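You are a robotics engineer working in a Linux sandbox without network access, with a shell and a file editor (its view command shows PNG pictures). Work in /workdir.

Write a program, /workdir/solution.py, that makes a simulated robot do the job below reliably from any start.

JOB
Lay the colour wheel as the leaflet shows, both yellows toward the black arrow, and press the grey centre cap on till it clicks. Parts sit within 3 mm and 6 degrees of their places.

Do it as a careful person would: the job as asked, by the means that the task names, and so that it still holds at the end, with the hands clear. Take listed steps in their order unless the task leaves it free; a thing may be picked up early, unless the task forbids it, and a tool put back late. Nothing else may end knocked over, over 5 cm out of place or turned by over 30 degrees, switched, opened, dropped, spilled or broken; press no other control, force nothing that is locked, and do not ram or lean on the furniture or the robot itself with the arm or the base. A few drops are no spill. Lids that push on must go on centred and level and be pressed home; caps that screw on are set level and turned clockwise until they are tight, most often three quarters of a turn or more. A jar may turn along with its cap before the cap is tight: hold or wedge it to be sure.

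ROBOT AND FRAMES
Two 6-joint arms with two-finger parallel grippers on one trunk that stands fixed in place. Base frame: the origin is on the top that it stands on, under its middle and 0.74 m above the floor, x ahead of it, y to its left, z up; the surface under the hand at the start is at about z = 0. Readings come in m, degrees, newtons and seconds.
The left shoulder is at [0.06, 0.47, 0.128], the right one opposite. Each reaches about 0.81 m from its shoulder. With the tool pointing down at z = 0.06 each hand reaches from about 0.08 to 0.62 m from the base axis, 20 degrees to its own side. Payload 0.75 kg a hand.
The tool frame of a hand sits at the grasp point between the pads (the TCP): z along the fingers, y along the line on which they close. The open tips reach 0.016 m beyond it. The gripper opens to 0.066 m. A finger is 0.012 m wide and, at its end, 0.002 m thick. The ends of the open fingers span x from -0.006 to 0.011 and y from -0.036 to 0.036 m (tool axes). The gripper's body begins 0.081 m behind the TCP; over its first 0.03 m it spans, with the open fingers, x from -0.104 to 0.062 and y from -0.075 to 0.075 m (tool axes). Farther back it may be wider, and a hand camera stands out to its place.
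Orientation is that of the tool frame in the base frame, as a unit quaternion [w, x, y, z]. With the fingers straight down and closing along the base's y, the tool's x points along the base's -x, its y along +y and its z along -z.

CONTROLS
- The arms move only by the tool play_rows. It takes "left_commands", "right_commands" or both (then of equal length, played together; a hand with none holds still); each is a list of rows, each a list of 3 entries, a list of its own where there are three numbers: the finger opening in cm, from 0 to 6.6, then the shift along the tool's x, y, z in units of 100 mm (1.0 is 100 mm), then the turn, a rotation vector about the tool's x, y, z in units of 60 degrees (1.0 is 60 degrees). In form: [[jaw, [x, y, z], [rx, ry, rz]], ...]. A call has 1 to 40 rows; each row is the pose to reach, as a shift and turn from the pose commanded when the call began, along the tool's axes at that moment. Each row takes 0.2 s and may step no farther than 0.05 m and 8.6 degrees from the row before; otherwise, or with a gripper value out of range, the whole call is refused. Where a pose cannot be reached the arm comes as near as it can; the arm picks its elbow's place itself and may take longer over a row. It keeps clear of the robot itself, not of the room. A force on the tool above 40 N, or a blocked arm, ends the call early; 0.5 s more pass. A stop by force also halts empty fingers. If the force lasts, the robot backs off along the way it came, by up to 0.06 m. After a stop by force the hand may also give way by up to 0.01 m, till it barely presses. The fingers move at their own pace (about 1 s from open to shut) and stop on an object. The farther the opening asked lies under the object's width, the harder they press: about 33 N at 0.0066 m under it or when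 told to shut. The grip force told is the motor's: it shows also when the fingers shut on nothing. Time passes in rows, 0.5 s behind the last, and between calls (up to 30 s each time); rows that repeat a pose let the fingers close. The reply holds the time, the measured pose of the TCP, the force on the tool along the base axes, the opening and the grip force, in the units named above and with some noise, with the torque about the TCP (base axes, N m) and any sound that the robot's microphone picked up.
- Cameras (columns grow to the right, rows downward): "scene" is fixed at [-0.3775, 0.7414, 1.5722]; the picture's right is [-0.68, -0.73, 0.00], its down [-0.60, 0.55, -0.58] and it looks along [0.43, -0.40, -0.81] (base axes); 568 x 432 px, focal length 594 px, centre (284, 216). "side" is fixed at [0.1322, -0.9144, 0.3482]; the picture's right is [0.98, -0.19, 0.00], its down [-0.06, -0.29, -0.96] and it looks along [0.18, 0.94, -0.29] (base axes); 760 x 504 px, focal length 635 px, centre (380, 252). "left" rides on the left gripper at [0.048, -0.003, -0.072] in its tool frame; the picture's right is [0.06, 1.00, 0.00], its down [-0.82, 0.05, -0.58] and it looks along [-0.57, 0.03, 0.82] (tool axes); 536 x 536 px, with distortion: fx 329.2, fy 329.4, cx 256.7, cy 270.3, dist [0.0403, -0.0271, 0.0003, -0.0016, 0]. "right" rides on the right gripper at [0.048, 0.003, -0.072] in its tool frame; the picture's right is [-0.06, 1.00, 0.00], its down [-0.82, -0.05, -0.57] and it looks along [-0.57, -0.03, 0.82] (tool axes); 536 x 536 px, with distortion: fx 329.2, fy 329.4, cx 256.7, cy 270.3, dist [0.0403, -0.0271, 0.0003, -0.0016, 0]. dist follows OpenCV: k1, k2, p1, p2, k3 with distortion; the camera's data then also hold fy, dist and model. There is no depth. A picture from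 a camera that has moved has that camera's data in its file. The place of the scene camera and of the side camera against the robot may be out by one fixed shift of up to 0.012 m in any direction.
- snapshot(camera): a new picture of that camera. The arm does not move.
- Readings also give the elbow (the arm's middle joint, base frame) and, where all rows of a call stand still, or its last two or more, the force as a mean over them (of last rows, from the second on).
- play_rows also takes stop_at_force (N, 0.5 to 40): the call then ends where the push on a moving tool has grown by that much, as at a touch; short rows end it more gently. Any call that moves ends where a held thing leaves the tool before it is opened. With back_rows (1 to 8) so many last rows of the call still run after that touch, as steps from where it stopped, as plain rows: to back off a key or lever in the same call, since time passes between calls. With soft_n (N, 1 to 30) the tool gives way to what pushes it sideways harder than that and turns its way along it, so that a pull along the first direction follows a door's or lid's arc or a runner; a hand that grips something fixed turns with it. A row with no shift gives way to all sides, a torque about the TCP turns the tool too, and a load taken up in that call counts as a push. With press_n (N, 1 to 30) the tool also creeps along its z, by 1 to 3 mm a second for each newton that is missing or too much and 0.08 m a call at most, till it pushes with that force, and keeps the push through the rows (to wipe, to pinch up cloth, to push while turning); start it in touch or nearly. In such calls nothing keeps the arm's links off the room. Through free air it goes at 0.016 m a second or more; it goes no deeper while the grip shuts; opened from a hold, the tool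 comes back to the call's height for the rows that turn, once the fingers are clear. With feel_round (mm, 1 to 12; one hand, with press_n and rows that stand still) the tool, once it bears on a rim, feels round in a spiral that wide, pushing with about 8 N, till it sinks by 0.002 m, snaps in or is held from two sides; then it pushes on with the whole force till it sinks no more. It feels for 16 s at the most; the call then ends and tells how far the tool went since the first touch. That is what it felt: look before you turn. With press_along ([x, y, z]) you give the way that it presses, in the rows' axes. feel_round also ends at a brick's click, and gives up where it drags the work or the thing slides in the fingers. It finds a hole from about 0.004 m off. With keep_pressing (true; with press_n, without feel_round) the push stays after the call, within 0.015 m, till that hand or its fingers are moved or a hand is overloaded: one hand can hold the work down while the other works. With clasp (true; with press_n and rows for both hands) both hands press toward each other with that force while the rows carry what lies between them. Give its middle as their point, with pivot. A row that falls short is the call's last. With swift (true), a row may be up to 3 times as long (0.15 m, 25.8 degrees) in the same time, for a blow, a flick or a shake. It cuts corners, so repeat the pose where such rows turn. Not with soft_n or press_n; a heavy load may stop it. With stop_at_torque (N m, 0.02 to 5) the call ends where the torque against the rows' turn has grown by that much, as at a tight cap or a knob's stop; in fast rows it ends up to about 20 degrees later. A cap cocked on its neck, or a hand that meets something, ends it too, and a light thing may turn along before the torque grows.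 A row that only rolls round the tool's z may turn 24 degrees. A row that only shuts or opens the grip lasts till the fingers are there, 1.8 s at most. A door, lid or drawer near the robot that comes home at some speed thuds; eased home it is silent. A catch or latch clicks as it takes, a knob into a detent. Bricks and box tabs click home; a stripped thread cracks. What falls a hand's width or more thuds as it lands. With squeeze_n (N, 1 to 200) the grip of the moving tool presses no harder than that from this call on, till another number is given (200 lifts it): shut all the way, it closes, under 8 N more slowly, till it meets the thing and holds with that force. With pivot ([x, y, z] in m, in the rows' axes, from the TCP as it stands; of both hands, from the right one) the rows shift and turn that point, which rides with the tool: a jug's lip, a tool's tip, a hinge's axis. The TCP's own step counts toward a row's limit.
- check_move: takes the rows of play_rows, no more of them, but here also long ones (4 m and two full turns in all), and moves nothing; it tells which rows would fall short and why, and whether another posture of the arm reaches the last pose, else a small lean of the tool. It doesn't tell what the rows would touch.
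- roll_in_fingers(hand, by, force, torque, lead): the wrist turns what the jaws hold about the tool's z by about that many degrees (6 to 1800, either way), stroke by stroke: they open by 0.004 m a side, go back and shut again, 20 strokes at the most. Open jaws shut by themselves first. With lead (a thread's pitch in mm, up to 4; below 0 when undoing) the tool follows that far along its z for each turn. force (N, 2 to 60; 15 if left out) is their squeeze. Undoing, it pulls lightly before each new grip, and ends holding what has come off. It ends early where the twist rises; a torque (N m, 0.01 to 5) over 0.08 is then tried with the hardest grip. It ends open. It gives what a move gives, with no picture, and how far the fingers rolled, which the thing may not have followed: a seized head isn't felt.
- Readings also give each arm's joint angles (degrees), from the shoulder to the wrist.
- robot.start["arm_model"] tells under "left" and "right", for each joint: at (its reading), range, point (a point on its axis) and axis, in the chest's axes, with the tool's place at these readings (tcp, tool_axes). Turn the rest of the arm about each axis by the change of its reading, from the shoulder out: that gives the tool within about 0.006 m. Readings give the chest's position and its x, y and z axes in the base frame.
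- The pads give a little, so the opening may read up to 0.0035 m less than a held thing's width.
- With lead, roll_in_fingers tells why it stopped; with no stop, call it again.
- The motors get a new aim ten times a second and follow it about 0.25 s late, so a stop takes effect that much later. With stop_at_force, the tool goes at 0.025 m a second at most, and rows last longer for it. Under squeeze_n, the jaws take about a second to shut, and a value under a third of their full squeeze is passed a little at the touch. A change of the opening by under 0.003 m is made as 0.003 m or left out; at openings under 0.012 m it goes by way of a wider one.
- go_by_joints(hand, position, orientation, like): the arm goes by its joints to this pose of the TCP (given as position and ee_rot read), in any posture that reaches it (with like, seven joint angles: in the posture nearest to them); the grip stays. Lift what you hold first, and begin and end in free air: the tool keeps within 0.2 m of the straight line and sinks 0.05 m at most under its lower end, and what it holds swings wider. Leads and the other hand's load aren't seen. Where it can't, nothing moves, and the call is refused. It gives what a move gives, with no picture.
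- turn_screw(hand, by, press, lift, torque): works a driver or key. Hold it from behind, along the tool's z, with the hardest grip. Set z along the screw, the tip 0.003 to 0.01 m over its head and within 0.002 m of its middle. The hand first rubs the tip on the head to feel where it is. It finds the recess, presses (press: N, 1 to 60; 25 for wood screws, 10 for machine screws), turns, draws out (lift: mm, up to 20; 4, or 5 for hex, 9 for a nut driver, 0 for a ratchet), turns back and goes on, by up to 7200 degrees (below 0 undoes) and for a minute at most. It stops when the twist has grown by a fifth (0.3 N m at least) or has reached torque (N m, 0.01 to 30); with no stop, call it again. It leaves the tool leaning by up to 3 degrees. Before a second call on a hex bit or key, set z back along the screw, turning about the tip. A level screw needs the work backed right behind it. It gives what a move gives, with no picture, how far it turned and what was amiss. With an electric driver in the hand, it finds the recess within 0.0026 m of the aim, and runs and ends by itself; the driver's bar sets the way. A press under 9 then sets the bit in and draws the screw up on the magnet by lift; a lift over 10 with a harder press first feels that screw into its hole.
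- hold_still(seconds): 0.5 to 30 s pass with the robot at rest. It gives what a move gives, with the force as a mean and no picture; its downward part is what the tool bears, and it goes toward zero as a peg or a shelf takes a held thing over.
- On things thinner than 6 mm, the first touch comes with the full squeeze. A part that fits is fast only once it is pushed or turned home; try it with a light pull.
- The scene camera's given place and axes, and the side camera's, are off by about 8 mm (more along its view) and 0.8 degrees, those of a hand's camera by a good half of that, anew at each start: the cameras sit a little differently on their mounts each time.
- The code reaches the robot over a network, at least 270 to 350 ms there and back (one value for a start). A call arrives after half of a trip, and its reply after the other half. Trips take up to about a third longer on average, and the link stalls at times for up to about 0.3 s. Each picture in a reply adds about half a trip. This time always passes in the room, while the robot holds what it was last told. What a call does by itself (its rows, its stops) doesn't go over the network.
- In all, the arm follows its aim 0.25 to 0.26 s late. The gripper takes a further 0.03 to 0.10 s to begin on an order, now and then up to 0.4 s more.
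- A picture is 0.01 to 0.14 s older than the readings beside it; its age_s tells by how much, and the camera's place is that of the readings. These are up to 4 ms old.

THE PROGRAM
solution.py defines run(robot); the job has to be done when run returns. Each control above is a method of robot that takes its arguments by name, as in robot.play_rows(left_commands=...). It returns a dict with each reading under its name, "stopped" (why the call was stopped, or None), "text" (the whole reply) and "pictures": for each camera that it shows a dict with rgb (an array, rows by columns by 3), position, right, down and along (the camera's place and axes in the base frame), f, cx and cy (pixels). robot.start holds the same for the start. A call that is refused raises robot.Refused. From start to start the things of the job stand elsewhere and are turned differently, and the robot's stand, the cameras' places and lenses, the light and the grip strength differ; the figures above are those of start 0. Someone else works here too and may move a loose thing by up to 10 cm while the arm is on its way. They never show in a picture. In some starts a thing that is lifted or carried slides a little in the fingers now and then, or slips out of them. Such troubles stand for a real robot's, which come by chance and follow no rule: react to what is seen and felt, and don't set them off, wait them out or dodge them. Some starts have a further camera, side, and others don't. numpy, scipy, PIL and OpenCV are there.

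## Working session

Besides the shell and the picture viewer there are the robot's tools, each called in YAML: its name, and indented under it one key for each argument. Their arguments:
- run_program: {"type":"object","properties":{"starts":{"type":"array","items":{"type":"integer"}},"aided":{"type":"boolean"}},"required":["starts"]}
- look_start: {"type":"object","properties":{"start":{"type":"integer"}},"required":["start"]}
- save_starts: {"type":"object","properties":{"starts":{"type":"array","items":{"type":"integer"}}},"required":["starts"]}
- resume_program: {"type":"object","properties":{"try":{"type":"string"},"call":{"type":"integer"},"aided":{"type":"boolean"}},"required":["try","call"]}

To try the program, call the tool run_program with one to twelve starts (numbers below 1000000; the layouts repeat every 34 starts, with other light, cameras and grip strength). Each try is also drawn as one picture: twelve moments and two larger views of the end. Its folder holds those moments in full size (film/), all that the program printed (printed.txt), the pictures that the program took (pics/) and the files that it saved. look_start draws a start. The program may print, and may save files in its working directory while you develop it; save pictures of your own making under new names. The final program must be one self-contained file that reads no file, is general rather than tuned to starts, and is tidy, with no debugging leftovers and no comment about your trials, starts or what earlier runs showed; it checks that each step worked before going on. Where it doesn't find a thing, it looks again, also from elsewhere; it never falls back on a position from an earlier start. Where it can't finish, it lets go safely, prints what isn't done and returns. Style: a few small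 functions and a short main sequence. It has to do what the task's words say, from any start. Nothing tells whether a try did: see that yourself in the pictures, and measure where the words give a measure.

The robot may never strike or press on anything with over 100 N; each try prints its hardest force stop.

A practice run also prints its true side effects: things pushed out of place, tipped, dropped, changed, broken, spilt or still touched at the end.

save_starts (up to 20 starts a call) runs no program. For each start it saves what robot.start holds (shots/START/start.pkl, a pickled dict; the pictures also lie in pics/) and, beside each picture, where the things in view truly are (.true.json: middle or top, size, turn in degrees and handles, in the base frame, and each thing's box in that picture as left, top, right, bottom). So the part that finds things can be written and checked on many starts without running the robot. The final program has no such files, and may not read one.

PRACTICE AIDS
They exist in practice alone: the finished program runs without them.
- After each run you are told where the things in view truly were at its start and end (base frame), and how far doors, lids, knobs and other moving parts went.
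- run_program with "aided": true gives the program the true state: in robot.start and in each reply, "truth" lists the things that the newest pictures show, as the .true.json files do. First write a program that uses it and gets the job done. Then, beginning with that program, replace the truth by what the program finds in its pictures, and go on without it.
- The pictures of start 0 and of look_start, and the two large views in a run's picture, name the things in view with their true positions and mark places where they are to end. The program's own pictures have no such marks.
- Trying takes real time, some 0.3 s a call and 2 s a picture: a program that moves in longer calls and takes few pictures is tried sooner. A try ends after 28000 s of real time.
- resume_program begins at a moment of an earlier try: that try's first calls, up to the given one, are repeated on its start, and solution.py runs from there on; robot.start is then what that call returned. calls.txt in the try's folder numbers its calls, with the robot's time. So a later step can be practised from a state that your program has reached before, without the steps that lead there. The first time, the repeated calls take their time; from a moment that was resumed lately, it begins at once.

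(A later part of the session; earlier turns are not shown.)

```bash
cd /workdir; ls runs/004_start10 runs/004_start10/pics; cut -c1-220 runs/004_start10/printed.txt | head -80; head -20 runs/004_start10/calls.txt | cut -c1-200
```

```text
runs/004_start10:
calls.txt
film
film.png
log.pkl
pics
printed.txt
solution.py

runs/004_start10/pics:
000_left.json
000_left.png
000_right.json
000_right.png
000_scene.json
000_scene.png
000_side.json
000_side.png
003_left.json
003_left.png
006_left.json
006_left.png
008_left.json
008_left.png
011_left.json
011_left.png
014_left.json
014_left.png
017_left.json
017_left.png
019_left.json
019_left.png
022_left.json
022_left.png
024_left.json
024_left.png
027_left.json
027_left.png
029_left.json
029_left.png
059_left.json
059_left.png
 right cmd [ 0.3  -0.42  0.25] err [3.5 2.8 2.3] [0.11 0.8  0.23] F [8.2, 1.3, 3.7] gap 0.066 t 2.1 None [] rt 0.4
time_s: 2.1
left_position: [0.351, 0.0313, 0.2103]
left_ee_rot: [-0.006, 0.003, 1.0, 0.009]
left_ft_force: [8.0, -12.1, 4.3]
left_ft_torque: [0.16, 0.15, 0.02]
left_finger_gap: 0.066
left_grasp_force: 0.1
left_joint angles: [56.4, 43.6, 0.0, 25.7, 0.0, 112.0, 56.1]
left_elbow: [0.1981, 0.2621, 0.3042]
right_position: [0.3035, -0.4172, 0.2523]
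right_ee_rot: [-0.007, -0.002, 1.0, 0.001]
right_ft_force: [8.2, 1.3, 3.7]
right_ft_torque: [0.03, -0.32, -0.01]
right_finger_gap: 0.066
right_grasp_force: 0.1
right_joint angles: [12.0, -20.2, 0.0, 106.0, 0.3, 95.0, 11.8]
right_elbow: [0.013, -0.4798, 0.43]
right joints allow a turn about the tool's z of: [160.0, -180.0]
chest position: [0.0, -0.0, 0.1279]
chest axes: [[1.0, 0.0, 0.0], [0.0, 1.0, 0.0], [0.0, 0.0, 1.0]]
dict_keys(['stopped', 'text', 'time_s', 'left_position', 'left_ee_rot', 'left_ft_force', 'left_ft_torque', 'left_finger_gap', 'left_grasp_force', 'left_joint angles', 'left_elbow', 'right_position', 'right_ee_rot', 'righ
 left cmd [0.29 0.   0.2 ] err [ 0.4 -1.5 -9.5] [ 1.72  0.8  -0.57] F [10.9, -23.3, 7.5] gap 0.066 t 3.7 None [] rt 0.3
  snap a ['left'] None rt 0.5
taken
dict_keys(['stopped', 'text', 'taken', 'truth', 'pictures'])
 left cmd [0.29 0.   0.2 ] err [ 0.4 -1.3 -8.7] [ 1.72  0.8  -0.46] F [2.7, -5.3, -0.8] gap 0.0 t 7.2 None [] rt 0.5
  snap closed ['left'] None rt 0.5
 left cmd [0.29 0.   0.2 ] err [-0.  -0.4 -5.5] [ 1.72  0.8  -0.46] F [-6.4, 12.4, -4.2] gap 0.012 t 10.2 None [] rt 0.4
  snap 12 ['left'] None rt 0.5
 left cmd [0.29 0.   0.2 ] err [-0.1 -0.7 -4.5] [ 1.49  0.92 -0.46] F [4.8, -8.7, 5.3] gap 0.03 t 13.2 None [] rt 0.4
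  snap 30 ['left'] None rt 0.5
 left cmd [0.29 0.   0.2 ] err [-0.4 -1.5 -5.5] [ 1.37  1.03 -0.46] F [6.0, -12.2, 5.3] gap 0.066 t 16.7 None [] rt 0.5
 left cmd [0.43 0.   0.17] err [-117.     2.5   30.2] [ 3.700e-01 -2.984e+01  1.000e-02] F [-1.9, 3.6, 0.9] gap 0.066 t 17.8 None [] rt 0.2
  snap top ['left'] None rt 0.5
 left cmd [0.43 0.   0.12] err [-94.7   1.7  29.8] [  0.92 -29.15  -0.53] F [8.0, -11.5, 4.8] gap 0.066 t 19.7 None [] rt 0.3
  snap top2 ['left'] None rt 0.5
 left cmd [0.37 0.   0.1 ] err [-77.5   2.1  -5.8] [  1.62 -28.71  -0.58] F [4.1, -17.5, -0.5] gap 0.066 t 22.1 None [] rt 0.4
  snap y0 ['left'] None rt 0.4
 left cmd [0.37 0.   0.1 ] err [-77.8   2.7  -4.6] [  1.5  -28.67  -0.48] F [4.6, -11.9, -1.5] gap 0.066 t 25.2 None [] rt 0.5
  snap y-60 ['left'] None rt 0.5
 left cmd [0.37 0.   0.1 ] err [-77.7   2.8  -3.9] [  1.42 -28.87  -0.56] F [2.7, -10.8, -1.0] gap 0.066 t 28.3 None [] rt 0.5
  snap y-120 ['left'] None rt 0.6
 left cmd [0.37 0.   0.1 ] err [-77.7   3.4  -3.2] [  1.58 -28.93  -0.92] F [2.1, -2.7, -4.5] gap 0.066 t 34.4 None [] rt 1.0
  snap y60 ['left'] None rt 0.7
 left cmd [0.39 0.   0.06] err [-61.2   4.   20.6] [  0.58 -28.96  -0.35] F [-3.8, 7.3, 1.2] gap 0.066 t 37.5 None [] rt 0.5
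  snap low ['left'] None rt 0.6
 left cmd [0.392 0.    0.06 ] err [-62.6   3.8  20.8] [  0.58 -29.07  -0.46] F [-4.2, 8.6, 0.7] gap 0.066 t 39.2 None [] rt 0.3
 left cmd [0.394 0.    0.06 ] err [-62.8   3.8  21.8] [  0.58 -29.18  -0.58] F [-4.9, 12.1, -0.7] gap 0.066 t 40.4 None [] rt 0.2
 left cmd [0.396 0.    0.06 ] err [-62.5   3.3  22.8] [  0.46 -29.32  -0.58] F [-4.7, 13.2, -1.4] gap 0.066 t 41.6 None [] rt 0.3
 left cmd [0.398 0.    0.06 ] err [-63.2   3.4  24.2] [  0.46 -29.32  -0.58] F [-4.0, 8.1, -0.6] gap 0.066 t 42.8 None [] rt 0.2
 left cmd [0.396 0.    0.06 ] err [-61.2   3.3  24.1] [  0.46 -29.32  -0.58] F [-2.3, 6.1, 0.0] gap 0.066 t 44.0 None [] rt 0.2
 left cmd [0.394 0.    0.06 ] err [-59.4   3.2  24. ] [  0.46 -29.32  -0.46] F [0.1, 0.2, 2.0] gap 0.066 t 45.3 None [] rt 0.2
 left cmd [0.392 0.    0.06 ] err [-59.2   2.5  23.2] [  0.35 -29.32  -0.35] F [0.9, 0.0, 2.2] gap 0.066 t 46.5 None [] rt 0.2
 left cmd [0.39 0.   0.06] err [-58.5   2.5  22.4] [  0.35 -29.18  -0.35] F [1.0, 0.2, 2.0] gap 0.066 t 47.7 None [] rt 0.3
 left cmd [0.39  0.002 0.06 ] err [-59.2   1.9  19.8] [  0.58 -29.07  -0.35] F [3.3, -7.7, 2.3] gap 0.066 t 48.9 None [] rt 0.2
 left cmd [0.39  0.004 0.06 ] err [-59.8   1.4  16.4] [  0.93 -28.96  -0.7 ] F [3.7, -8.8, 0.9] gap 0.066 t 50.1 None [] rt 0.2
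 left cmd [0.39  0.006 0.06 ] err [-60.8   1.7  12.8] [  1.27 -28.85  -0.81] F [4.4, -12.5, -0.3] gap 0.066 t 51.4 None [] rt 0.2
 left cmd [0.39  0.008 0.06 ] err [-61.6   1.9   9.4] [  1.62 -28.71  -0.93] F [5.7, -15.6, -2.1] gap 0.066 t 52.6 None [] rt 0.2
 left cmd [0.39  0.006 0.06 ] err [-61.6   4.    9.6] [  1.5  -28.71  -1.04] F [1.1, -3.4, -4.0] gap 0.066 t 53.8 None [] rt 0.3
 left cmd [0.39  0.004 0.06 ] err [-61.2   5.3  11.7] [  1.39 -28.85  -0.81] F [-1.1, 6.1, -3.5] gap 0.066 t 55.0 None [] rt 0.2
 left cmd [0.39  0.002 0.06 ] err [-60.3   5.1  15.5] [  1.04 -28.96  -0.7 ] F [-3.0, 8.7, -1.6] gap 0.066 t 56.2 None [] rt 0.2
 left cmd [0.39 0.   0.06] err [-59.2   5.5  18.2] [  0.69 -29.18  -0.46] F [-3.6, 11.6, -2.2] gap 0.066 t 57.4 None [] rt 0.2
 left cmd [0.39  0.    0.062] err [-59.7   5.2  16.7] [  0.81 -29.18  -0.46] F [-3.7, 10.7, -0.9] gap 0.066 t 58.6 None [] rt 0.2
 left cmd [0.39  0.    0.064] err [-61.1   4.8  15.6] [  0.93 -29.18  -0.46] F [-2.3, 9.4, -3.0] gap 0.066 t 59.9 None [] rt 0.3
 left cmd [0.39  0.    0.066] err [-61.8   4.7  13.6] [  0.93 -29.07  -0.46] F [-0.7, 3.5, -1.6] gap 0.066 t 61.1 None [] rt 0.2
 left cmd [0.39  0.    0.068] err [-63.6   4.8  12. ] [  1.16 -28.96  -0.58] F [-1.2, 5.5, -2.5] gap 0.066 t 62.3 None [] rt 0.2
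 left cmd [0.39  0.    0.066] err [-63.6   4.6  14.2] [  1.27 -29.07  -0.58] F [-1.6, 3.7, -1.2] gap 0.066 t 63.5 None [] rt 0.2
 left cmd [0.39  0.    0.064] err [-63.6   3.9  16.3] [  1.04 -29.07  -0.69] F [-1.5, 4.9, -0.7] gap 0.066 t 64.7 None [] rt 0.2
 left cmd [0.39  0.    0.062] err [-62.9   3.2  18.3] [  0.81 -29.07  -0.58] F [-2.7, 4.9, 1.2] gap 0.066 t 65.9 None [] rt 0.3
 left cmd [0.39 0.   0.06] err [-62.    3.1  20.4] [  0.58 -29.18  -0.69] F [-3.0, 6.1, 2.5] gap 0.066 t 67.1 None [] rt 0.2
  snap low2 ['left'] None rt 0.6
1 2.1 s play_rows
2 3.7 s play_rows
3 4.0 s snapshot
4 7.2 s play_rows
5 7.5 s snapshot
6 10.2 s play_rows
7 10.5 s snapshot
8 13.2 s play_rows
9 13.5 s snapshot
10 16.7 s play_rows
11 17.8 s play_rows
12 18.1 s snapshot
13 19.7 s play_rows
14 20.0 s snapshot
15 22.1 s play_rows
16 22.5 s snapshot
17 25.2 s play_rows
18 25.6 s snapshot
19 28.3 s play_rows
20 28.6 s snapshot
```

View /workdir/runs/004_start10/film.png

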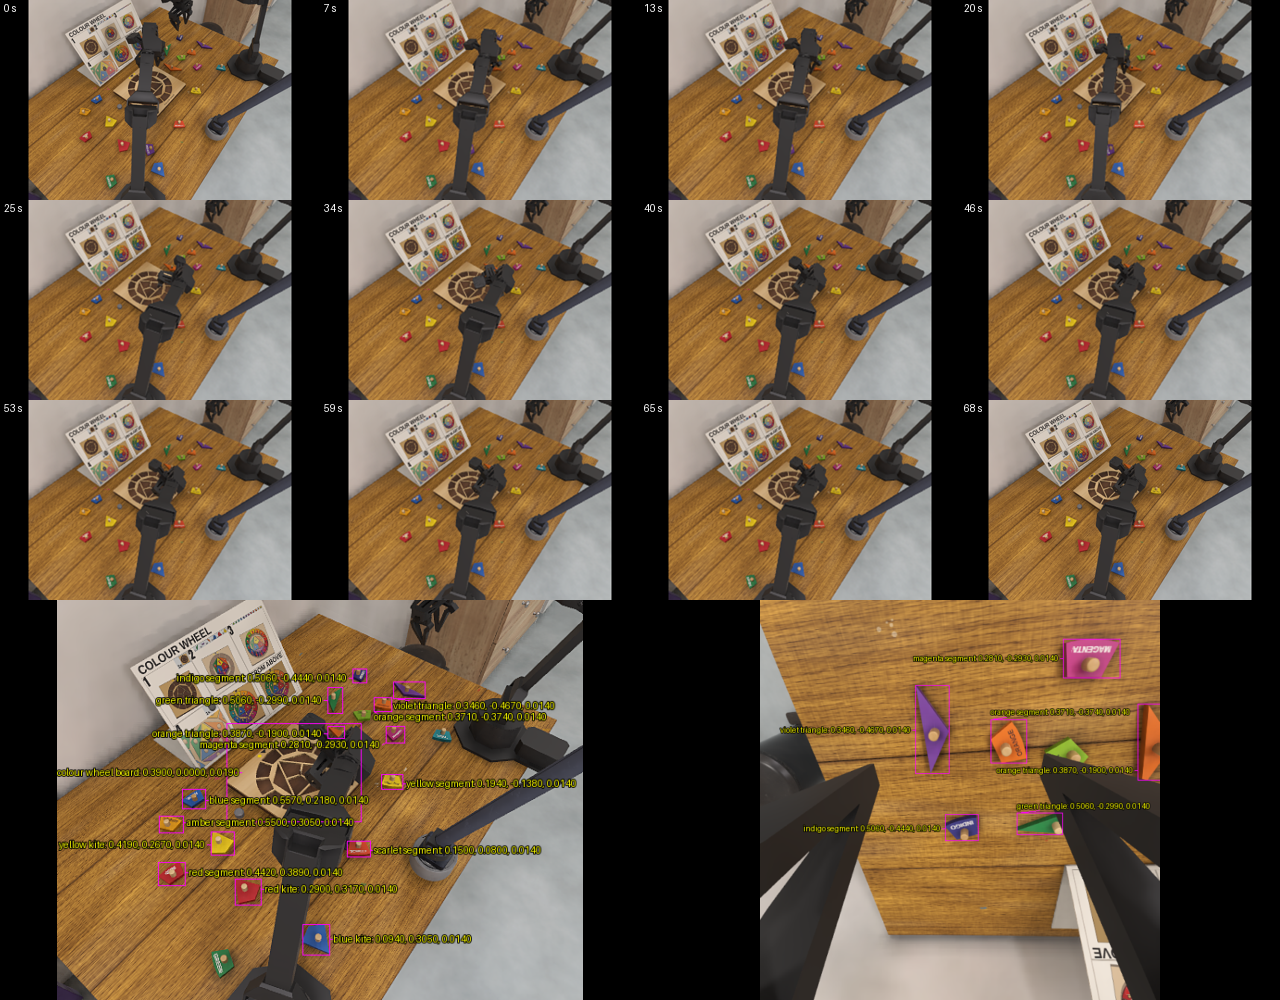

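```bash
cd /workdir; python3 - <<'E'
import pickle,cv2,numpy as np
L=pickle.load(open('runs/004_start10/log.pkl','rb'))
print(L[1]['out'].keys())
for l in L[10:11]+L[12:13]: print(l['out']['text']); print()
ims=[l['pics']['left']['rgb'][...,::-1] for l in L if 'pics' in l]
print({k:v for k,v in L[2]['pics']['left'].items() if k!='rgb'}, L[2]['out']['taken'])
cv2.imwrite('v/a.jpg',np.vstack([np.hstack(ims[i:i+3]) for i in (0,3,6)]),[1,92])
E
```

```text
dict_keys(['stopped', 'text', 'time_s', 'left_position', 'left_ee_rot', 'left_ft_force', 'left_ft_torque', 'left_finger_gap', 'left_grasp_force', 'left_joint angles', 'left_elbow', 'right_position', 'right_ee_rot', 'right_ft_force', 'right_ft_torque', 'right_finger_gap', 'right_grasp_force', 'right_joint angles', 'right_elbow', "left joints allow a turn about the tool's z of", 'chest position', 'chest axes', 'truth'])
time_s: 17.8
left_position: [0.313, 0.0025, 0.2002]
left_ee_rot: [-0.045, -0.001, 0.999, 0.003]
left_ft_force: [-1.9, 3.6, 0.9]
left_ft_torque: [-0.17, -0.2, 0.06]
left_finger_gap: 0.066
left_grasp_force: 0.1
left_joint angles: [59.9, 49.2, 0.0, 17.3, 4.9, 116.3, 62.1]
left_elbow: [0.1931, 0.2401, 0.2792]
left hand out of reach, approached as far as the arm can: row 1 (row 1: the arm is stretched; short by 0.006 m and 1.0 degrees)
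right_position: [0.3016, -0.4177, 0.2522]
right_ee_rot: [-0.008, -0.002, 1.0, 0.001]
right_ft_force: [3.3, 0.9, 1.8]
right_ft_torque: [-0.02, 0.03, -0.01]
right_finger_gap: 0.066
right_grasp_force: 0.1
right_joint angles: [12.0, -20.4, 0.0, 106.3, 0.3, 95.1, 11.8]
right_elbow: [0.012, -0.4801, 0.4301]
left joints allow a turn about the tool's z of: [230.0, -110.0]
chest position: [0.0, -0.0, 0.1279]
chest axes: [[1.0, 0.0, 0.0], [0.0, 1.0, 0.0], [0.0, 0.0, 1.0]]

time_s: 19.7
left_position: [0.3353, 0.0017, 0.1498]
left_ee_rot: [-0.051, 0.002, 0.999, 0.009]
left_ft_force: [8.0, -11.5, 4.8]
left_ft_torque: [0.22, 0.2, -0.05]
left_finger_gap: 0.066
left_grasp_force: 0.1
left_joint angles: [57.9, 48.5, 0.0, 28.7, 4.7, 106.7, 58.8]
left_elbow: [0.2001, 0.246, 0.282]
right_position: [0.3015, -0.4178, 0.2522]
right_ee_rot: [-0.008, -0.002, 1.0, 0.001]
right_ft_force: [4.3, 1.3, 0.9]
right_ft_torque: [-0.03, -0.01, -0.01]
right_finger_gap: 0.066
right_grasp_force: 0.0
right_joint angles: [12.0, -20.4, 0.0, 106.3, 0.3, 95.0, 11.8]
right_elbow: [0.012, -0.4801, 0.4301]
left joints allow a turn about the tool's z of: [230.0, -110.0]
chest position: [0.0, -0.0, 0.1279]
chest axes: [[1.0, 0.0, 0.0], [0.0, 1.0, 0.0], [0.0, 0.0, 1.0]]

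{'position': array([ 0.244 , -0.0069,  0.2629]), 'right': array([-0.0491,  0.9984,  0.029 ]), 'down': array([0.8244, 0.024 , 0.5657]), 'along': array([ 0.564 ,  0.0518, -0.8241]), 'f': array(329.2), 'cx': array(256.7), 'cy': array(270.3), 'fy': array(329.4), 'dist': array([ 0.0403, -0.0271,  0.0003, -0.0016,  0.    ]), 'model': array('radial', dtype='<U6'), 'age_s': array(0.017)} 
```

View /workdir/v/a.jpg

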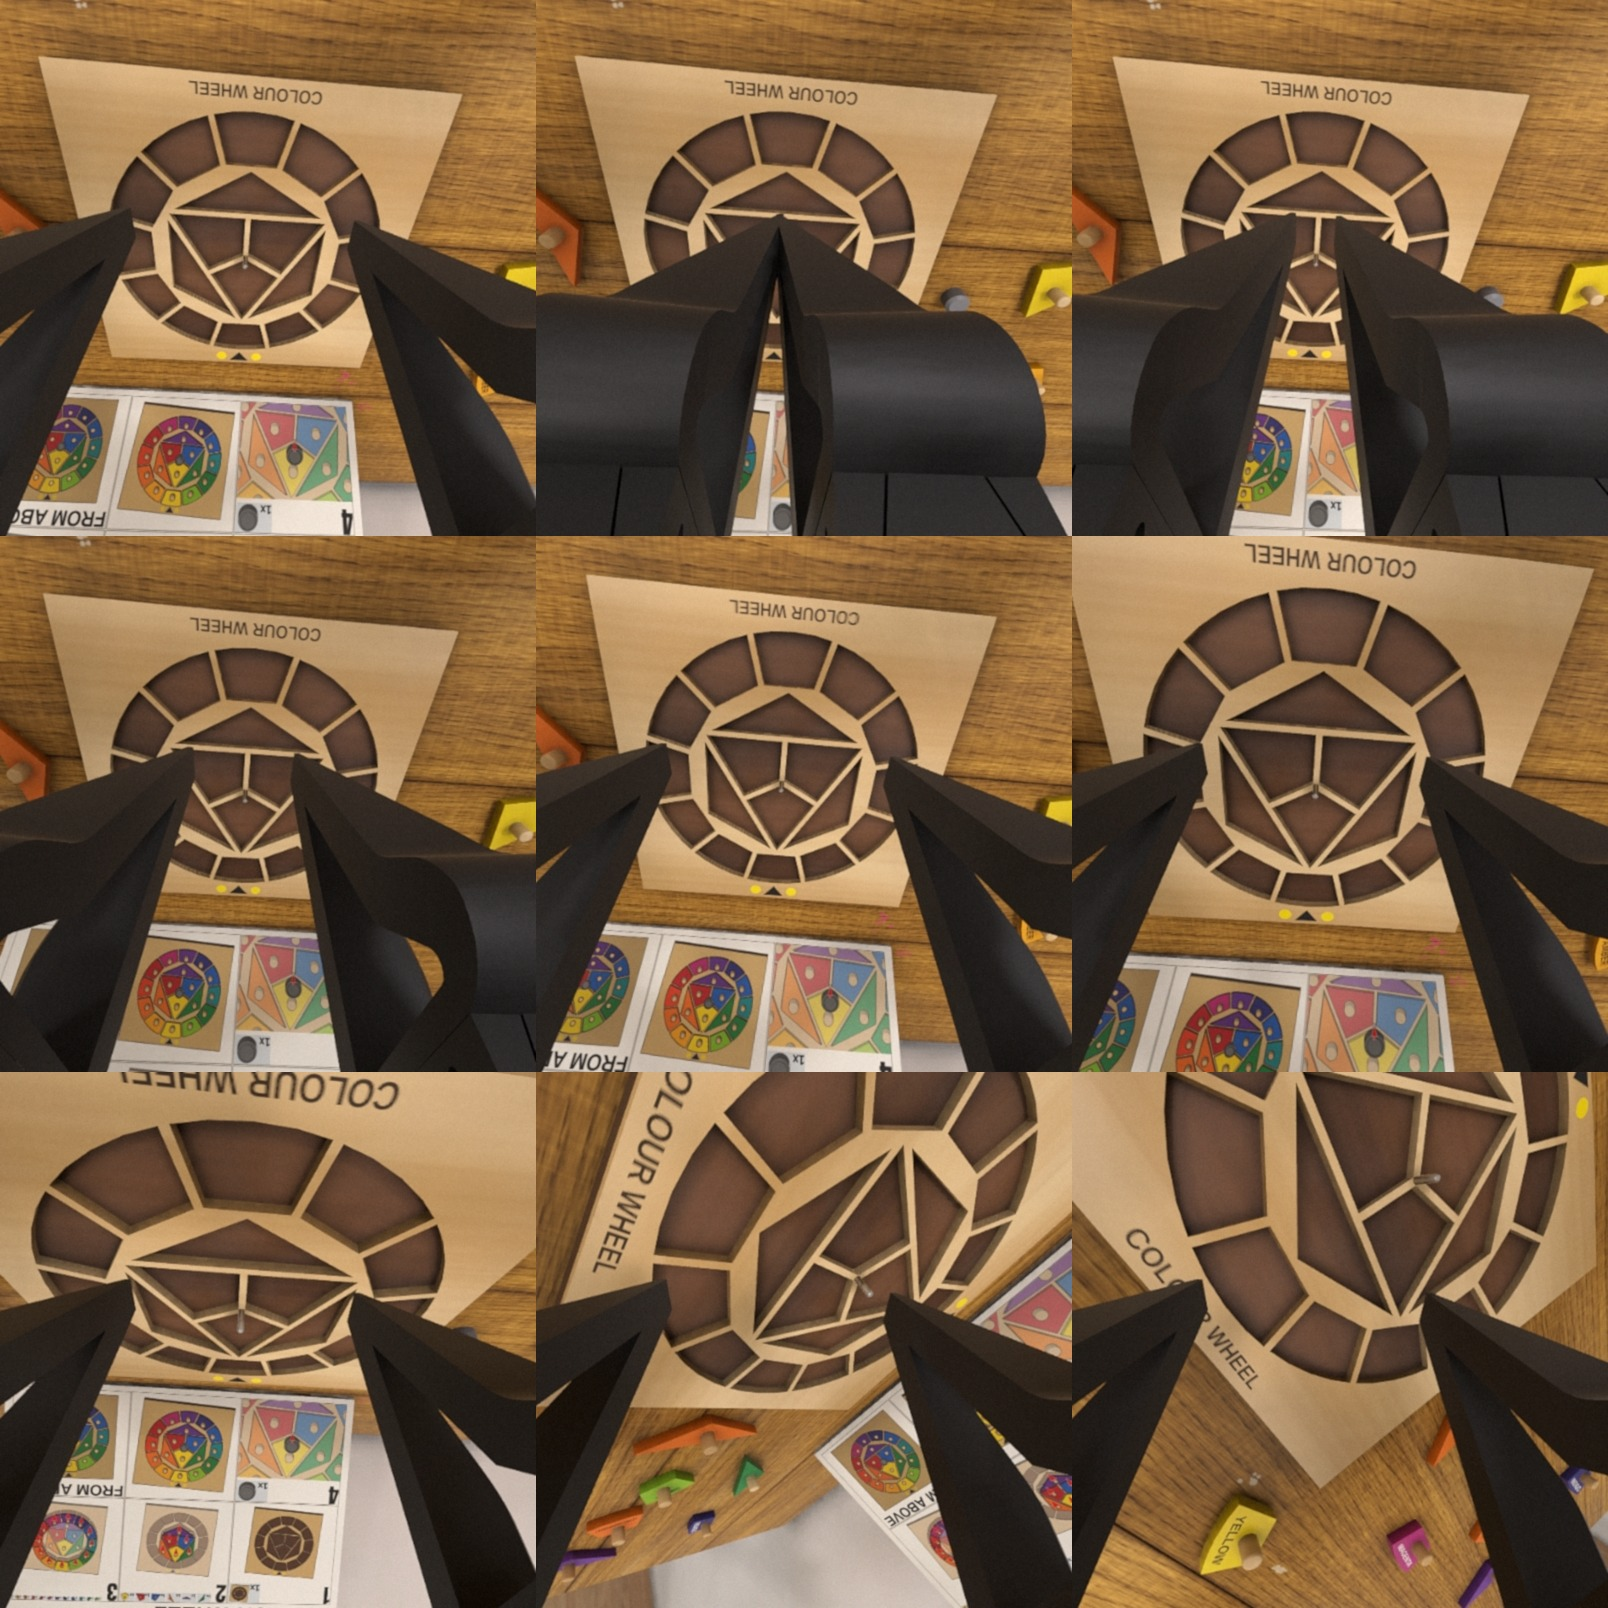

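```bash
cd /workdir; cat > dev/rect.py <<'E'
import pickle,cv2,numpy as np
L=pickle.load(open('runs/004_start10/log.pkl','rb'))
P=[l['pics']['left'] for l in L if 'pics' in l]
p=P[0]
K=np.array([[p['f'],0,p['cx']],[0,p['fy'],p['cy']],[0,0,1]],float)
uv=np.array([[39,56.5],[462.5,94.5],[360,367],[112,356]],float)
# board frame: x to the right when arrow is up, y toward arrow
X=np.array([[.135,-.135,0],[-.135,-.135,0],[-.135,.135,0],[.135,.135,0]])
ok,rv,tv=cv2.solvePnP(X,uv,K,p['dist'],flags=cv2.SOLVEPNP_IPPE)
print(cv2.projectPoints(X,rv,tv,K,p['dist'])[0][:,0]-uv)
R=cv2.Rodrigues(rv)[0]; print(-R.T@tv, R)
g=np.arange(-0.14,0.14,0.00025)
gx,gy=np.meshgrid(g,-g)
m=cv2.projectPoints(np.stack([gx.ravel(),gy.ravel(),0*gx.ravel()],1),rv,tv,K,p['dist'])[0].reshape(len(g),len(g),2).astype(np.float32)
cv2.imwrite('v/a.png',cv2.remap(p['rgb'][...,::-1],m[...,0],m[...,1],cv2.INTER_CUBIC))
E
python3 dev/rect.py
```

```text
[[-0.69941458  0.04852322]
 [ 0.60847876  0.1445893 ]
 [-0.49276216 -0.07962477]
 [ 0.54577441 -0.03938311]]
[[ 0.003873  ]
 [-0.15187702]
 [ 0.24440662]] [[-0.99705145 -0.07642426  0.00690869]
 [-0.05936819  0.82529862  0.56156709]
 [-0.04861908  0.55950113 -0.82740236]]
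```

View /workdir/v/a.png

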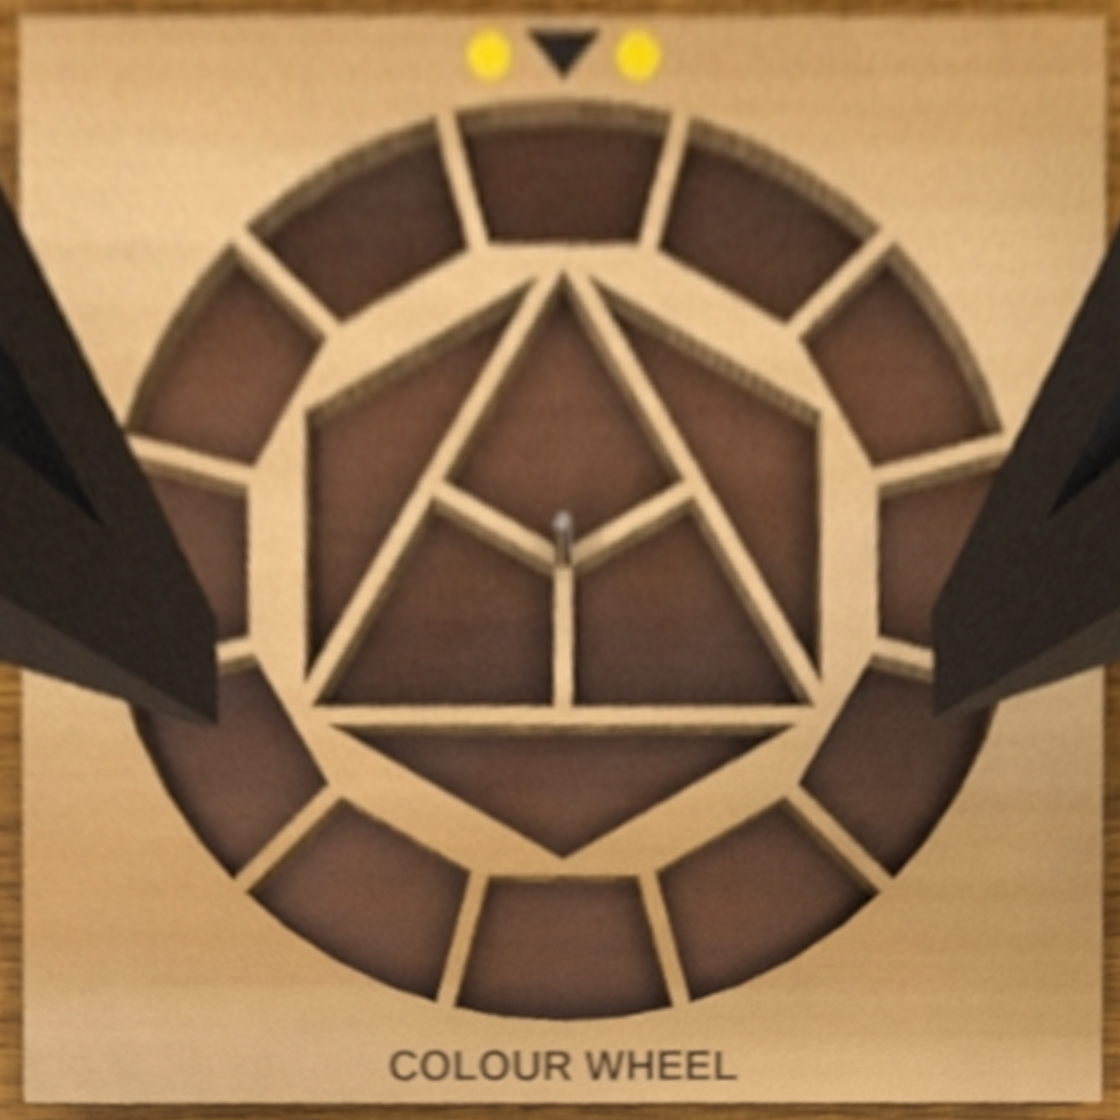

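```bash
cd /workdir; cat > dev/kin.py <<'E'
import numpy as np
from scipy.spatial.transform import Rotation as Rot
def rot(axis,deg): return Rot.from_rotvec(np.array(axis,float)*np.radians(deg)).as_matrix()
X,Y,Z=np.eye(3)
def tool(yaw,lean=0):
    "lean>0: fingertips point toward the camera side (+x tool)"
    return rot(Z,yaw)@np.diag([-1.,1,-1])@rot(Y,lean)
SH={'left':np.array([.06,.47,.128]),'right':np.array([.06,-.47,.128])}
L1,L2,L3,OFF=.3059,.3,.1997,11.31
def ik(h,p,R):
    w=np.array(p)-L3*R[:,2]-SH[h]
    r=np.hypot(w[0],w[1]); d=np.linalg.norm(w)
    c=(d*d-L1*L1-L2*L2)/(2*L1*L2)
    if abs(c)>1: return None
    bend=np.degrees(np.arccos(c))
    up=np.degrees(np.arctan2(r,w[2])-np.arctan2(L2*np.sin(np.radians(bend)),L1+L2*c))
    head=np.degrees(np.arctan2(w[1],w[0]))
    M=(rot(Z,head)@rot(Y,up+bend)).T@R
    a,b,c_=Rot.from_matrix(M).as_euler('ZYZ',degrees=True)
    return np.array([head,up-OFF,bend+OFF,a,b,c_])
def fk(h,q):
    R=rot(Z,q[0]); p=SH[h]+R@rot(Y,q[1]+OFF)@Z*L1
    R=R@rot(Y,q[1]+q[2]); p=p+R@Z*L2
    R=R@rot(Z,q[3])@rot(Y,q[4])@rot(Z,q[5])
    return p+R@Z*L3,R
E
python3 - <<'E'
import sys; sys.path.insert(0,'/workdir/dev')
from kin import *
import pickle
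np.set_printoptions(precision=2,suppress=True)
L=pickle.load(open('/workdir/runs/004_start10/log.pkl','rb'))
def quat(q): return Rot.from_quat([q[1],q[2],q[3],q[0]]).as_matrix()
for l in [L[1],L[12],L[16],L[18],L[20]]:
    o=l['out']
    for h in ('left','right'):
        print(h,o[h+'_joint angles'],ik(h,o[h+'_position'],quat(o[h+'_ee_rot'])))
E
```

```text
left [63.9, 40.6, 0.0, 35.3, 0.0, 106.0, 63.3] [-63.97  40.49  35.45   0.04 105.96 -63.39]
right [12.0, -20.2, 0.0, 106.0, 0.3, 95.0, 11.8] [ 11.98 -20.29 106.13   0.28  94.91  11.77]
left [57.9, 48.5, 0.0, 28.7, 4.7, 106.7, 58.8] [-57.94  48.47  28.72  -4.59 106.75 -58.88]
right [12.0, -20.4, 0.0, 106.3, 0.3, 95.0, 11.8] [ 11.95 -20.54 106.35   0.3   95.07  11.75]
left [73.9, 30.5, 0.0, 76.1, -30.1, 69.1, 23.3] [-73.88  30.44  76.15  30.02  69.08 -23.26]
right [11.9, -20.5, 0.0, 106.3, 0.3, 95.0, 11.8] [ 11.94 -20.58 106.36   0.3   95.09  11.74]
left [73.9, 30.4, 0.0, 76.2, -30.2, 69.0, -36.8] [-73.92  30.31  76.3   30.23  68.98  36.68]
right [11.9, -20.5, 0.0, 106.3, 0.3, 95.0, 11.8] [ 11.96 -20.67 106.42   0.28  95.02  11.76]
left [73.9, 30.2, 0.0, 76.3, -30.2, 69.0, 142.8] [ -73.93   30.19   76.38   30.29   69.07 -142.95]
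right [11.9, -20.6, 0.0, 106.3, 0.3, 95.0, 11.8] [ 11.93 -20.74 106.49   0.28  95.01  11.84]
```

```bash
cd /workdir; cat > dev/explore_base.py <<'E'
import pickle, time
np.set_printoptions(precision=2,suppress=True,linewidth=200)
LOG=[]
def quat(q): return Rot.from_quat([q[1],q[2],q[3],q[0]]).as_matrix()
def toq(R):
    q=Rot.from_matrix(R).as_quat(); return [q[3],q[0],q[1],q[2]]
class Arm:
    def __init__(s,robot,hand):
        s.r=robot; s.h=hand; s.last=robot.start
        s.p=np.array(robot.start[hand+'_position']); s.R=tool(0); s.jaw=6.6
    def rep(s,out,tag):
        s.last=out
        s.mp=np.array(out[s.h+'_position']); s.mR=quat(out[s.h+'_ee_rot'])
        e=s.mp-s.p
        er=Rot.from_matrix(s.mR@s.R.T).as_rotvec(degrees=True)
        qc=ik(s.h,s.p,s.R); qm=ik(s.h,s.mp,s.mR)
        dq=qm-qc if qc is not None and qm is not None else None
        print(tag,s.h[0],'cmd',(s.p*1000).round(1),'err',(e*1000).round(1),er.round(2),'dq',dq,'F',out[s.h+'_ft_force'],'gap',out[s.h+'_finger_gap'],'t',out['time_s'],out['stopped'] or '', 'SHORT' if 'out of reach' in out['text'] else '')
        LOG.append(dict(tag=tag,hand=s.h,p=s.p,R=s.R,out={k:v for k,v in out.items() if k!='pictures'}))
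        return out
    def jump(s,p,R,tag='jump'):
        s.p,s.R=np.array(p,float),R
        return s.rep(s.r.go_by_joints(hand=s.h,position=list(s.p),orientation=toq(R)),tag)
    def wait(s,t=0.5,tag='wait'):
        return s.rep(s.r.hold_still(seconds=t),tag)
    def go(s,p,R=None,jaw=None,step=0.03,hold=0,tag='go',**kw):
        R=s.R if R is None else R; p=np.array(p,float)
        if jaw is not None: s.jaw=jaw
        d=s.R.T@(p-s.p); rv=Rot.from_matrix(s.R.T@R).as_rotvec(degrees=True)
        n=int(max(1,np.ceil(np.linalg.norm(d)/step),np.ceil(np.linalg.norm(rv)/8)))
        rows=[[s.jaw,list(d*10*min(k,n)/n),list(rv/60*min(k,n)/n)] for k in range(1,n+1+hold)]
        out=s.r.play_rows(**{s.h+'_commands':rows},**kw)
        s.p,s.R=p,R
        return s.rep(out,tag)
    def snap(s,tag='',cam=None):
        out=s.r.snapshot(camera=cam or s.h)
        pics={c:{k:v[k] for k in v} for c,v in out['pictures'].items()}
        LOG.append(dict(tag=tag,hand=s.h,p=s.p,R=s.R,last={k:v for k,v in s.last.items() if k!='pictures'},out={k:v for k,v in out.items() if k!='pictures'},pics=pics))
        return out
def save(): pickle.dump(LOG,open('log.pkl','wb'))
E
cat dev/kin.py dev/explore_base.py - > solution.py <<'E'
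def run(robot):
    L=Arm(robot,'left'); R=Arm(robot,'right')
    B=np.array([t for t in robot.start['truth'] if 'board' in t['name']][0]['centre'])
    R.go([0.3,-0.42,0.25]); L.go([0.3,0.42,0.25])
    for A,sg in ((L,1),(R,-1)):
        A.jump([0.3,0.3*sg,0.15],tool(0))
        for k in range(8): A.wait()
        A.wait(3); A.wait(3); A.wait(10)
        A.go([0.35,0.1*sg,0.08])
        for k in range(8): A.wait()
        A.wait(3); A.wait(3)
        p=A.p.copy()
        for ax in range(3):
            for d in (1,1,1,1,1,-1,-1,-1,-1,-1):
                p[ax]+=d*0.001; A.go(p,tag='step%d'%ax)
        A.go([0.3,0.42*sg,0.25])
    rng=np.random.default_rng(0)
    for A,sg in ((L,1),(R,-1)):
        n=0
        while n<22:
            yaw=rng.uniform(-150,150)-sg*50; lean=rng.uniform(-15,20); z=rng.uniform(0.07,0.2)
            T=tool(yaw,lean)
            look=T@np.array([-.3,0,.95]); 
            c=np.array([B[0],B[1],0.02])+np.append(rng.uniform(-.05,.05,2),0)
            p=c-look*(z-0.02)/-look[2]
            q=ik(A.h,p,T)
            if q is None or q[2]<30 or abs(q[5])>165 or p[0]>0.46 or not 0<q[4]<122 or q[1]>66: continue
            if n==0: A.go([0.3,0.2*sg,0.2])
            A.jump(p,T); A.wait(); A.snap('b'); n+=1
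        A.jump([0.3,0.42*sg,0.25],tool(0))
    save()
E
```

```text
(no output)
```

run_program:
  starts: [10,12]
  aided: true

```text
start 10: the program ran to its end; ended at 360 s after 246 calls; force stops 0; side effects: none; picture: runs/005_start10/film.png
truly, at the start (base frame, m): colour wheel board middle [0.39, 0.0, 0.019], turned -90.0 degrees; yellow kite middle [0.419, 0.267, 0.014], turned -109.0 degrees; red kite middle [0.29, 0.317, 0.014], turned -98.0 degrees; blue kite middle [0.094, 0.305, 0.014], turned 76.0 degrees; orange triangle middle [0.387, -0.19, 0.014], turned 12.0 degrees; violet triangle middle [0.346, -0.467, 0.014], turned 1.0 degrees; green triangle middle [0.506, -0.299, 0.014], turned -67.0 degrees; yellow segment middle [0.194, -0.138, 0.014], turned 30.0 degrees; amber segment middle [0.55, 0.305, 0.014], turned -157.0 degrees; orange segment middle [0.371, -0.374, 0.014], turned 23.0 degrees; scarlet segment middle [0.15, 0.08, 0.014], turned 39.0 degrees; red segment middle [0.442, 0.389, 0.014], turned -100.0 degrees; magenta segment middle [0.281, -0.293, 0.014], turned 85.0 degrees; violet segment middle [0.182, 0.26, 0.014], turned -38.0 degrees; indigo segment middle [0.506, -0.444, 0.014], turned 106.0 degrees; blue segment middle [0.557, 0.218, 0.014], turned -98.0 degrees
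truly, at the end (base frame, m): colour wheel board middle [0.39, 0.0, 0.019], turned -90.0 degrees; yellow kite middle [0.419, 0.267, 0.014], turned -109.0 degrees; red kite middle [0.29, 0.317, 0.014], turned -98.0 degrees; blue kite middle [0.094, 0.305, 0.014], turned 76.0 degrees; orange triangle middle [0.387, -0.19, 0.014], turned 12.0 degrees; violet triangle middle [0.346, -0.467, 0.014], turned 1.0 degrees; green triangle middle [0.506, -0.299, 0.014], turned -67.0 degrees; yellow segment middle [0.194, -0.138, 0.014], turned 30.0 degrees; amber segment middle [0.55, 0.305, 0.014], turned -157.0 degrees; orange segment middle [0.371, -0.374, 0.014], turned 23.0 degrees; scarlet segment middle [0.15, 0.08, 0.014], turned 39.0 degrees; red segment middle [0.442, 0.389, 0.014], turned -100.0 degrees; magenta segment middle [0.281, -0.293, 0.014], turned 85.0 degrees; violet segment middle [0.182, 0.26, 0.014], turned -38.0 degrees; indigo segment middle [0.506, -0.444, 0.014], turned 106.0 degrees; blue segment middle [0.557, 0.218, 0.014], turned -98.0 degrees
[1.0, 0.7, -6.6] gap 0.066 t 324.5  
wait r cmd [301.8  -3.3 141.6] err [ -0.5  -2.  -24.5] [-2.55  1.38  0.03] dq [-0.13  2.25  0.76  0.27 -0.15 -0.14] F [-0.2, 0.8, -6.2] gap 0.066 t 325.9  
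jump r cmd [373.9 -27.3 121.8] err [-2.4 -0.9 -8.2] [-0.96  0.7  -0.29] dq [0.12 0.65 0.4  0.14 0.22 0.38] F [-11.5, -19.3, -5.4] gap 0.066 t 329.6  
wait r cmd [373.9 -27.3 121.8] err [-2.3 -0.9 -8.1] [-0.96  0.7  -0.29] dq [0.11 0.68 0.34 0.14 0.25 0.36] F [-10.8, -17.3, -4.6] gap 0.066 t 330.9  
jump r cmd [352.6   9.3 140.9] err [ 0.5 -2.1 -9.2] [-1.13  0.7   0.04] dq [-0.17  0.77  0.32  0.04  0.22 -0.21] F [-11.6, -20.2, -6.7] gap 0.066 t 334.0  
wait r cmd [352.6   9.3 140.9] err [ 0.5 -1.9 -9.1] [-1.13  0.7   0.04] dq [-0.16  0.85  0.14  0.04  0.32 -0.21] F [-11.4, -18.5, -5.1] gap 0.066 t 335.3  
jump r cmd [364.8 -43.3 192.4] err [  1.2   1.  -19.7] [-1.92  1.08  0.55] dq [ 0.1   2.14 -0.03 -0.36  0.15 -0.45] F [12.7, 16.2, 4.0] gap 0.066 t 337.7  
wait r cmd [364.8 -43.3 192.4] err [  0.7   0.7 -19. ] [-1.7   1.23  0.24] dq [ 0.04  1.88  0.31 -0.13 -0.05 -0.23] F [8.6, 11.6, 0.9] gap 0.066 t 339.0  
jump r cmd [368.5 -15.  196.3] err [-0.7 -1.4 -8.8] [-0.95  0.66 -0.42] dq [-0.01  0.31  1.06 -0.03 -0.2   0.41] F [-9.8, -16.0, -6.0] gap 0.066 t 341.9  
wait r cmd [368.5 -15.  196.3] err [-0.7 -0.9 -8. ] [-0.86  0.68 -0.01] dq [-0.03  0.41  0.72  0.09 -0.05  0.  ] F [-11.1, -17.7, -7.0] gap 0.066 t 343.2  
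jump r cmd [398.9 -65.6 178.3] err [-1.  -1.  -8.1] [-0.74  0.71 -0.35] dq [-0.02  0.17  1.3   0.1  -0.44  0.36] F [-14.9, -16.8, -7.6] gap 0.066 t 345.2  
wait r cmd [398.9 -65.6 178.3] err [-0.9 -0.9 -8.1] [-0.74  0.71 -0.35] dq [-0.02  0.23  1.19  0.1  -0.39  0.36] F [-12.2, -15.0, -6.4] gap 0.066 t 346.5  
jump r cmd [326.6  -3.7  88.6] err [ -0.4  -2.8 -21.5] [-2.24  0.99  0.3 ] dq [ 0.    2.28  0.03 -0.34  0.14 -0.25] F [12.7, 20.4, 0.8] gap 0.066 t 349.3  
wait r cmd [326.6  -3.7  88.6] err [ -0.5  -2.9 -21.2] [-2.12  0.98  0.29] dq [-0.01  2.13  0.24 -0.29 -0.03 -0.28] F [11.9, 20.1, 0.8] gap 0.066 t 350.6  
jump r cmd [379.9 -29.7 178. ] err [ -1.4   0.7 -22.2] [-2.18  1.64 -0.12] dq [0.11 2.24 0.12 0.15 0.39 0.2 ] F [9.2, 15.1, 1.8] gap 0.066 t 354.8  
wait r cmd [379.9 -29.7 178. ] err [ -1.3   0.6 -21.9] [-2.18  1.64 -0.12] dq [0.1  2.23 0.07 0.15 0.44 0.18] F [9.7, 14.9, 1.5] gap 0.066 t 356.1  
jump r cmd [ 300. -420.  250.] err [ 2.7  1.  -3.8] [-0.46  0.57  0.46] dq [ 0.36  0.92 -0.03 -0.33 -0.23 -0.11] F [8.1, 2.3, 3.4] gap 0.066 t 359.5

start 12: the program ran to its end; ended at 347 s after 246 calls; force stops 0; side effects: none; picture: runs/005_start12/film.png
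truly, at the start (base frame, m): colour wheel board middle [0.412, 0.117, 0.019], turned -88.0 degrees; yellow kite middle [0.486, 0.375, 0.014], turned -69.0 degrees; red kite middle [0.529, 0.504, 0.014], turned -136.0 degrees; blue kite middle [0.3, 0.382, 0.014], turned 95.0 degrees; orange triangle middle [0.561, -0.194, 0.014], turned 21.0 degrees; violet triangle middle [0.389, -0.12, 0.014], turned -109.0 degrees; green triangle middle [0.361, -0.307, 0.014], turned -86.0 degrees; yellow segment middle [0.195, 0.051, 0.014], turned -175.0 degrees; amber segment middle [0.217, 0.156, 0.014], turned 103.0 degrees; orange segment middle [0.586, -0.298, 0.014], turned 11.0 degrees; scarlet segment middle [0.266, 0.31, 0.014], turned 9.0 degrees; red segment middle [0.144, 0.249, 0.014], turned 51.0 degrees; magenta segment middle [0.269, -0.221, 0.014], turned -167.0 degrees; violet segment middle [0.347, 0.455, 0.014], turned -12.0 degrees; indigo segment middle [0.075, -0.058, 0.014], turned 173.0 degrees; blue segment middle [0.526, 0.59, 0.014], turned 166.0 degrees
truly, at the end (base frame, m): colour wheel board middle [0.412, 0.117, 0.019], turned -88.0 degrees; yellow kite middle [0.486, 0.375, 0.014], turned -69.0 degrees; red kite middle [0.529, 0.504, 0.014], turned -136.0 degrees; blue kite middle [0.3, 0.382, 0.014], turned 95.0 degrees; orange triangle middle [0.561, -0.194, 0.014], turned 21.0 degrees; violet triangle middle [0.389, -0.12, 0.014], turned -109.0 degrees; green triangle middle [0.361, -0.307, 0.014], turned -86.0 degrees; yellow segment middle [0.195, 0.051, 0.014], turned -175.0 degrees; amber segment middle [0.217, 0.156, 0.014], turned 103.0 degrees; orange segment middle [0.586, -0.298, 0.014], turned 11.0 degrees; scarlet segment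 middle [0.266, 0.31, 0.014], turned 9.0 degrees; red segment middle [0.144, 0.249, 0.014], turned 51.0 degrees; magenta segment middle [0.269, -0.221, 0.014], turned -167.0 degrees; violet segment middle [0.347, 0.455, 0.014], turned -12.0 degrees; indigo segment middle [0.075, -0.058, 0.014], turned 173.0 degrees; blue segment middle [0.526, 0.59, 0.014], turned 166.0 degrees
-0.1] gap 0.066 t 317.2  
wait r cmd [365.  74.  70.] err [ -0.1  -4.2 -10. ] [-1.21  0.43  0.42] dq [-0.15  0.46  0.79 -0.19  0.13 -0.57] F [-6.4, -9.7, 0.5] gap 0.066 t 318.5  
jump r cmd [360.3  74.7  73.1] err [ -0.5  -3.1 -14.5] [-1.43  0.78 -0.5 ] dq [-0.06  1.08  0.45 -0.14  0.07  0.46] F [-1.9, -1.7, 0.4] gap 0.066 t 321.9  
wait r cmd [360.3  74.7  73.1] err [ -0.5  -3.1 -14.5] [-1.43  0.78 -0.5 ] dq [-0.06  1.08  0.45 -0.14  0.07  0.46] F [-0.8, -1.0, 0.0] gap 0.066 t 323.2  
jump r cmd [317.1  55.1 116.5] err [ -0.5  -0.7 -23.7] [-1.94  1.01  0.27] dq [-0.05  2.12  0.37  0.22 -0.36 -0.25] F [9.7, 23.6, 1.7] gap 0.066 t 325.6  
wait r cmd [317.1  55.1 116.5] err [ -0.5  -0.9 -23.5] [-2.06  0.99  0.25] dq [-0.04  2.18  0.21  0.16 -0.17 -0.26] F [10.2, 21.3, -0.1] gap 0.066 t 326.9  
jump r cmd [359.6  44.3 148.2] err [ -0.8  -2.1 -27.1] [-2.51  1.36 -0.24] dq [ 0.02  1.86  1.38 -0.17 -0.39  0.23] F [0.8, 0.7, -4.5] gap 0.066 t 329.3  
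wait r cmd [359.6  44.3 148.2] err [ -0.6  -1.9 -26. ] [-2.35  1.33 -0.23] dq [-0.01  1.8   1.3  -0.11 -0.4   0.2 ] F [-1.1, -0.3, -5.4] gap 0.066 t 330.6  
jump r cmd [344.   74.4  82.2] err [-2.4 -0.8 -7.3] [-0.49  0.52  0.31] dq [ 0.07  0.11  1.08  0.3  -0.54 -0.17] F [2.0, 5.1, 3.9] gap 0.066 t 332.7  
wait r cmd [344.   74.4  82.2] err [-2.  -1.  -8.1] [-0.69  0.46  0.17] dq [ 0.08  0.35  0.75  0.14 -0.29 -0.05] F [2.0, 5.2, 2.9] gap 0.066 t 334.0  
jump r cmd [358.7  20.7 173.3] err [  0.1   0.3 -23. ] [-1.86  1.22 -0.09] dq [ 0.02  1.83  0.84 -0.04 -0.45  0.06] F [13.5, 20.9, 4.0] gap 0.066 t 336.3  
wait r cmd [358.7  20.7 173.3] err [ -0.3   0.3 -23. ] [-1.86  1.38 -0.07] dq [ 0.    1.86  0.8   0.11 -0.35  0.05] F [10.5, 17.3, 1.5] gap 0.066 t 337.7  
jump r cmd [370.8  -2.5 176.2] err [ -0.3   0.5 -21.6] [-1.56  1.19  0.27] dq [ 0.01  1.49  1.31  0.14 -0.84 -0.28] F [6.7, 8.5, -0.8] gap 0.066 t 339.5  
wait r cmd [370.8  -2.5 176.2] err [ -0.2   0.2 -21.2] [-1.56  1.19  0.27] dq [-0.02  1.44  1.33  0.14 -0.8  -0.3 ] F [6.2, 8.8, -1.6] gap 0.066 t 340.8  
jump r cmd [340.4  28.3 145.9] err [-2.5 -2.3 -9. ] [-1.35  0.66  0.37] dq [ 0.12  0.36  0.96 -0.03  0.16 -0.26] F [-7.8, -15.6, -3.5] gap 0.066 t 342.8  
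wait r cmd [340.4  28.3 145.9] err [-2.2 -2.2 -9. ] [-1.19  0.6   0.12] dq [ 0.1   0.24  1.19 -0.03 -0.1  -0.02] F [-8.2, -15.4, -3.5] gap 0.066 t 344.1  
jump r cmd [ 300. -420.  250.] err [ 2.   0.8 -3.7] [-0.46  0.57  0.11] dq [ 0.35  0.79  0.06 -0.33 -0.19  0.22] F [7.4, 2.4, 4.5] gap 0.066 t 346.9
```

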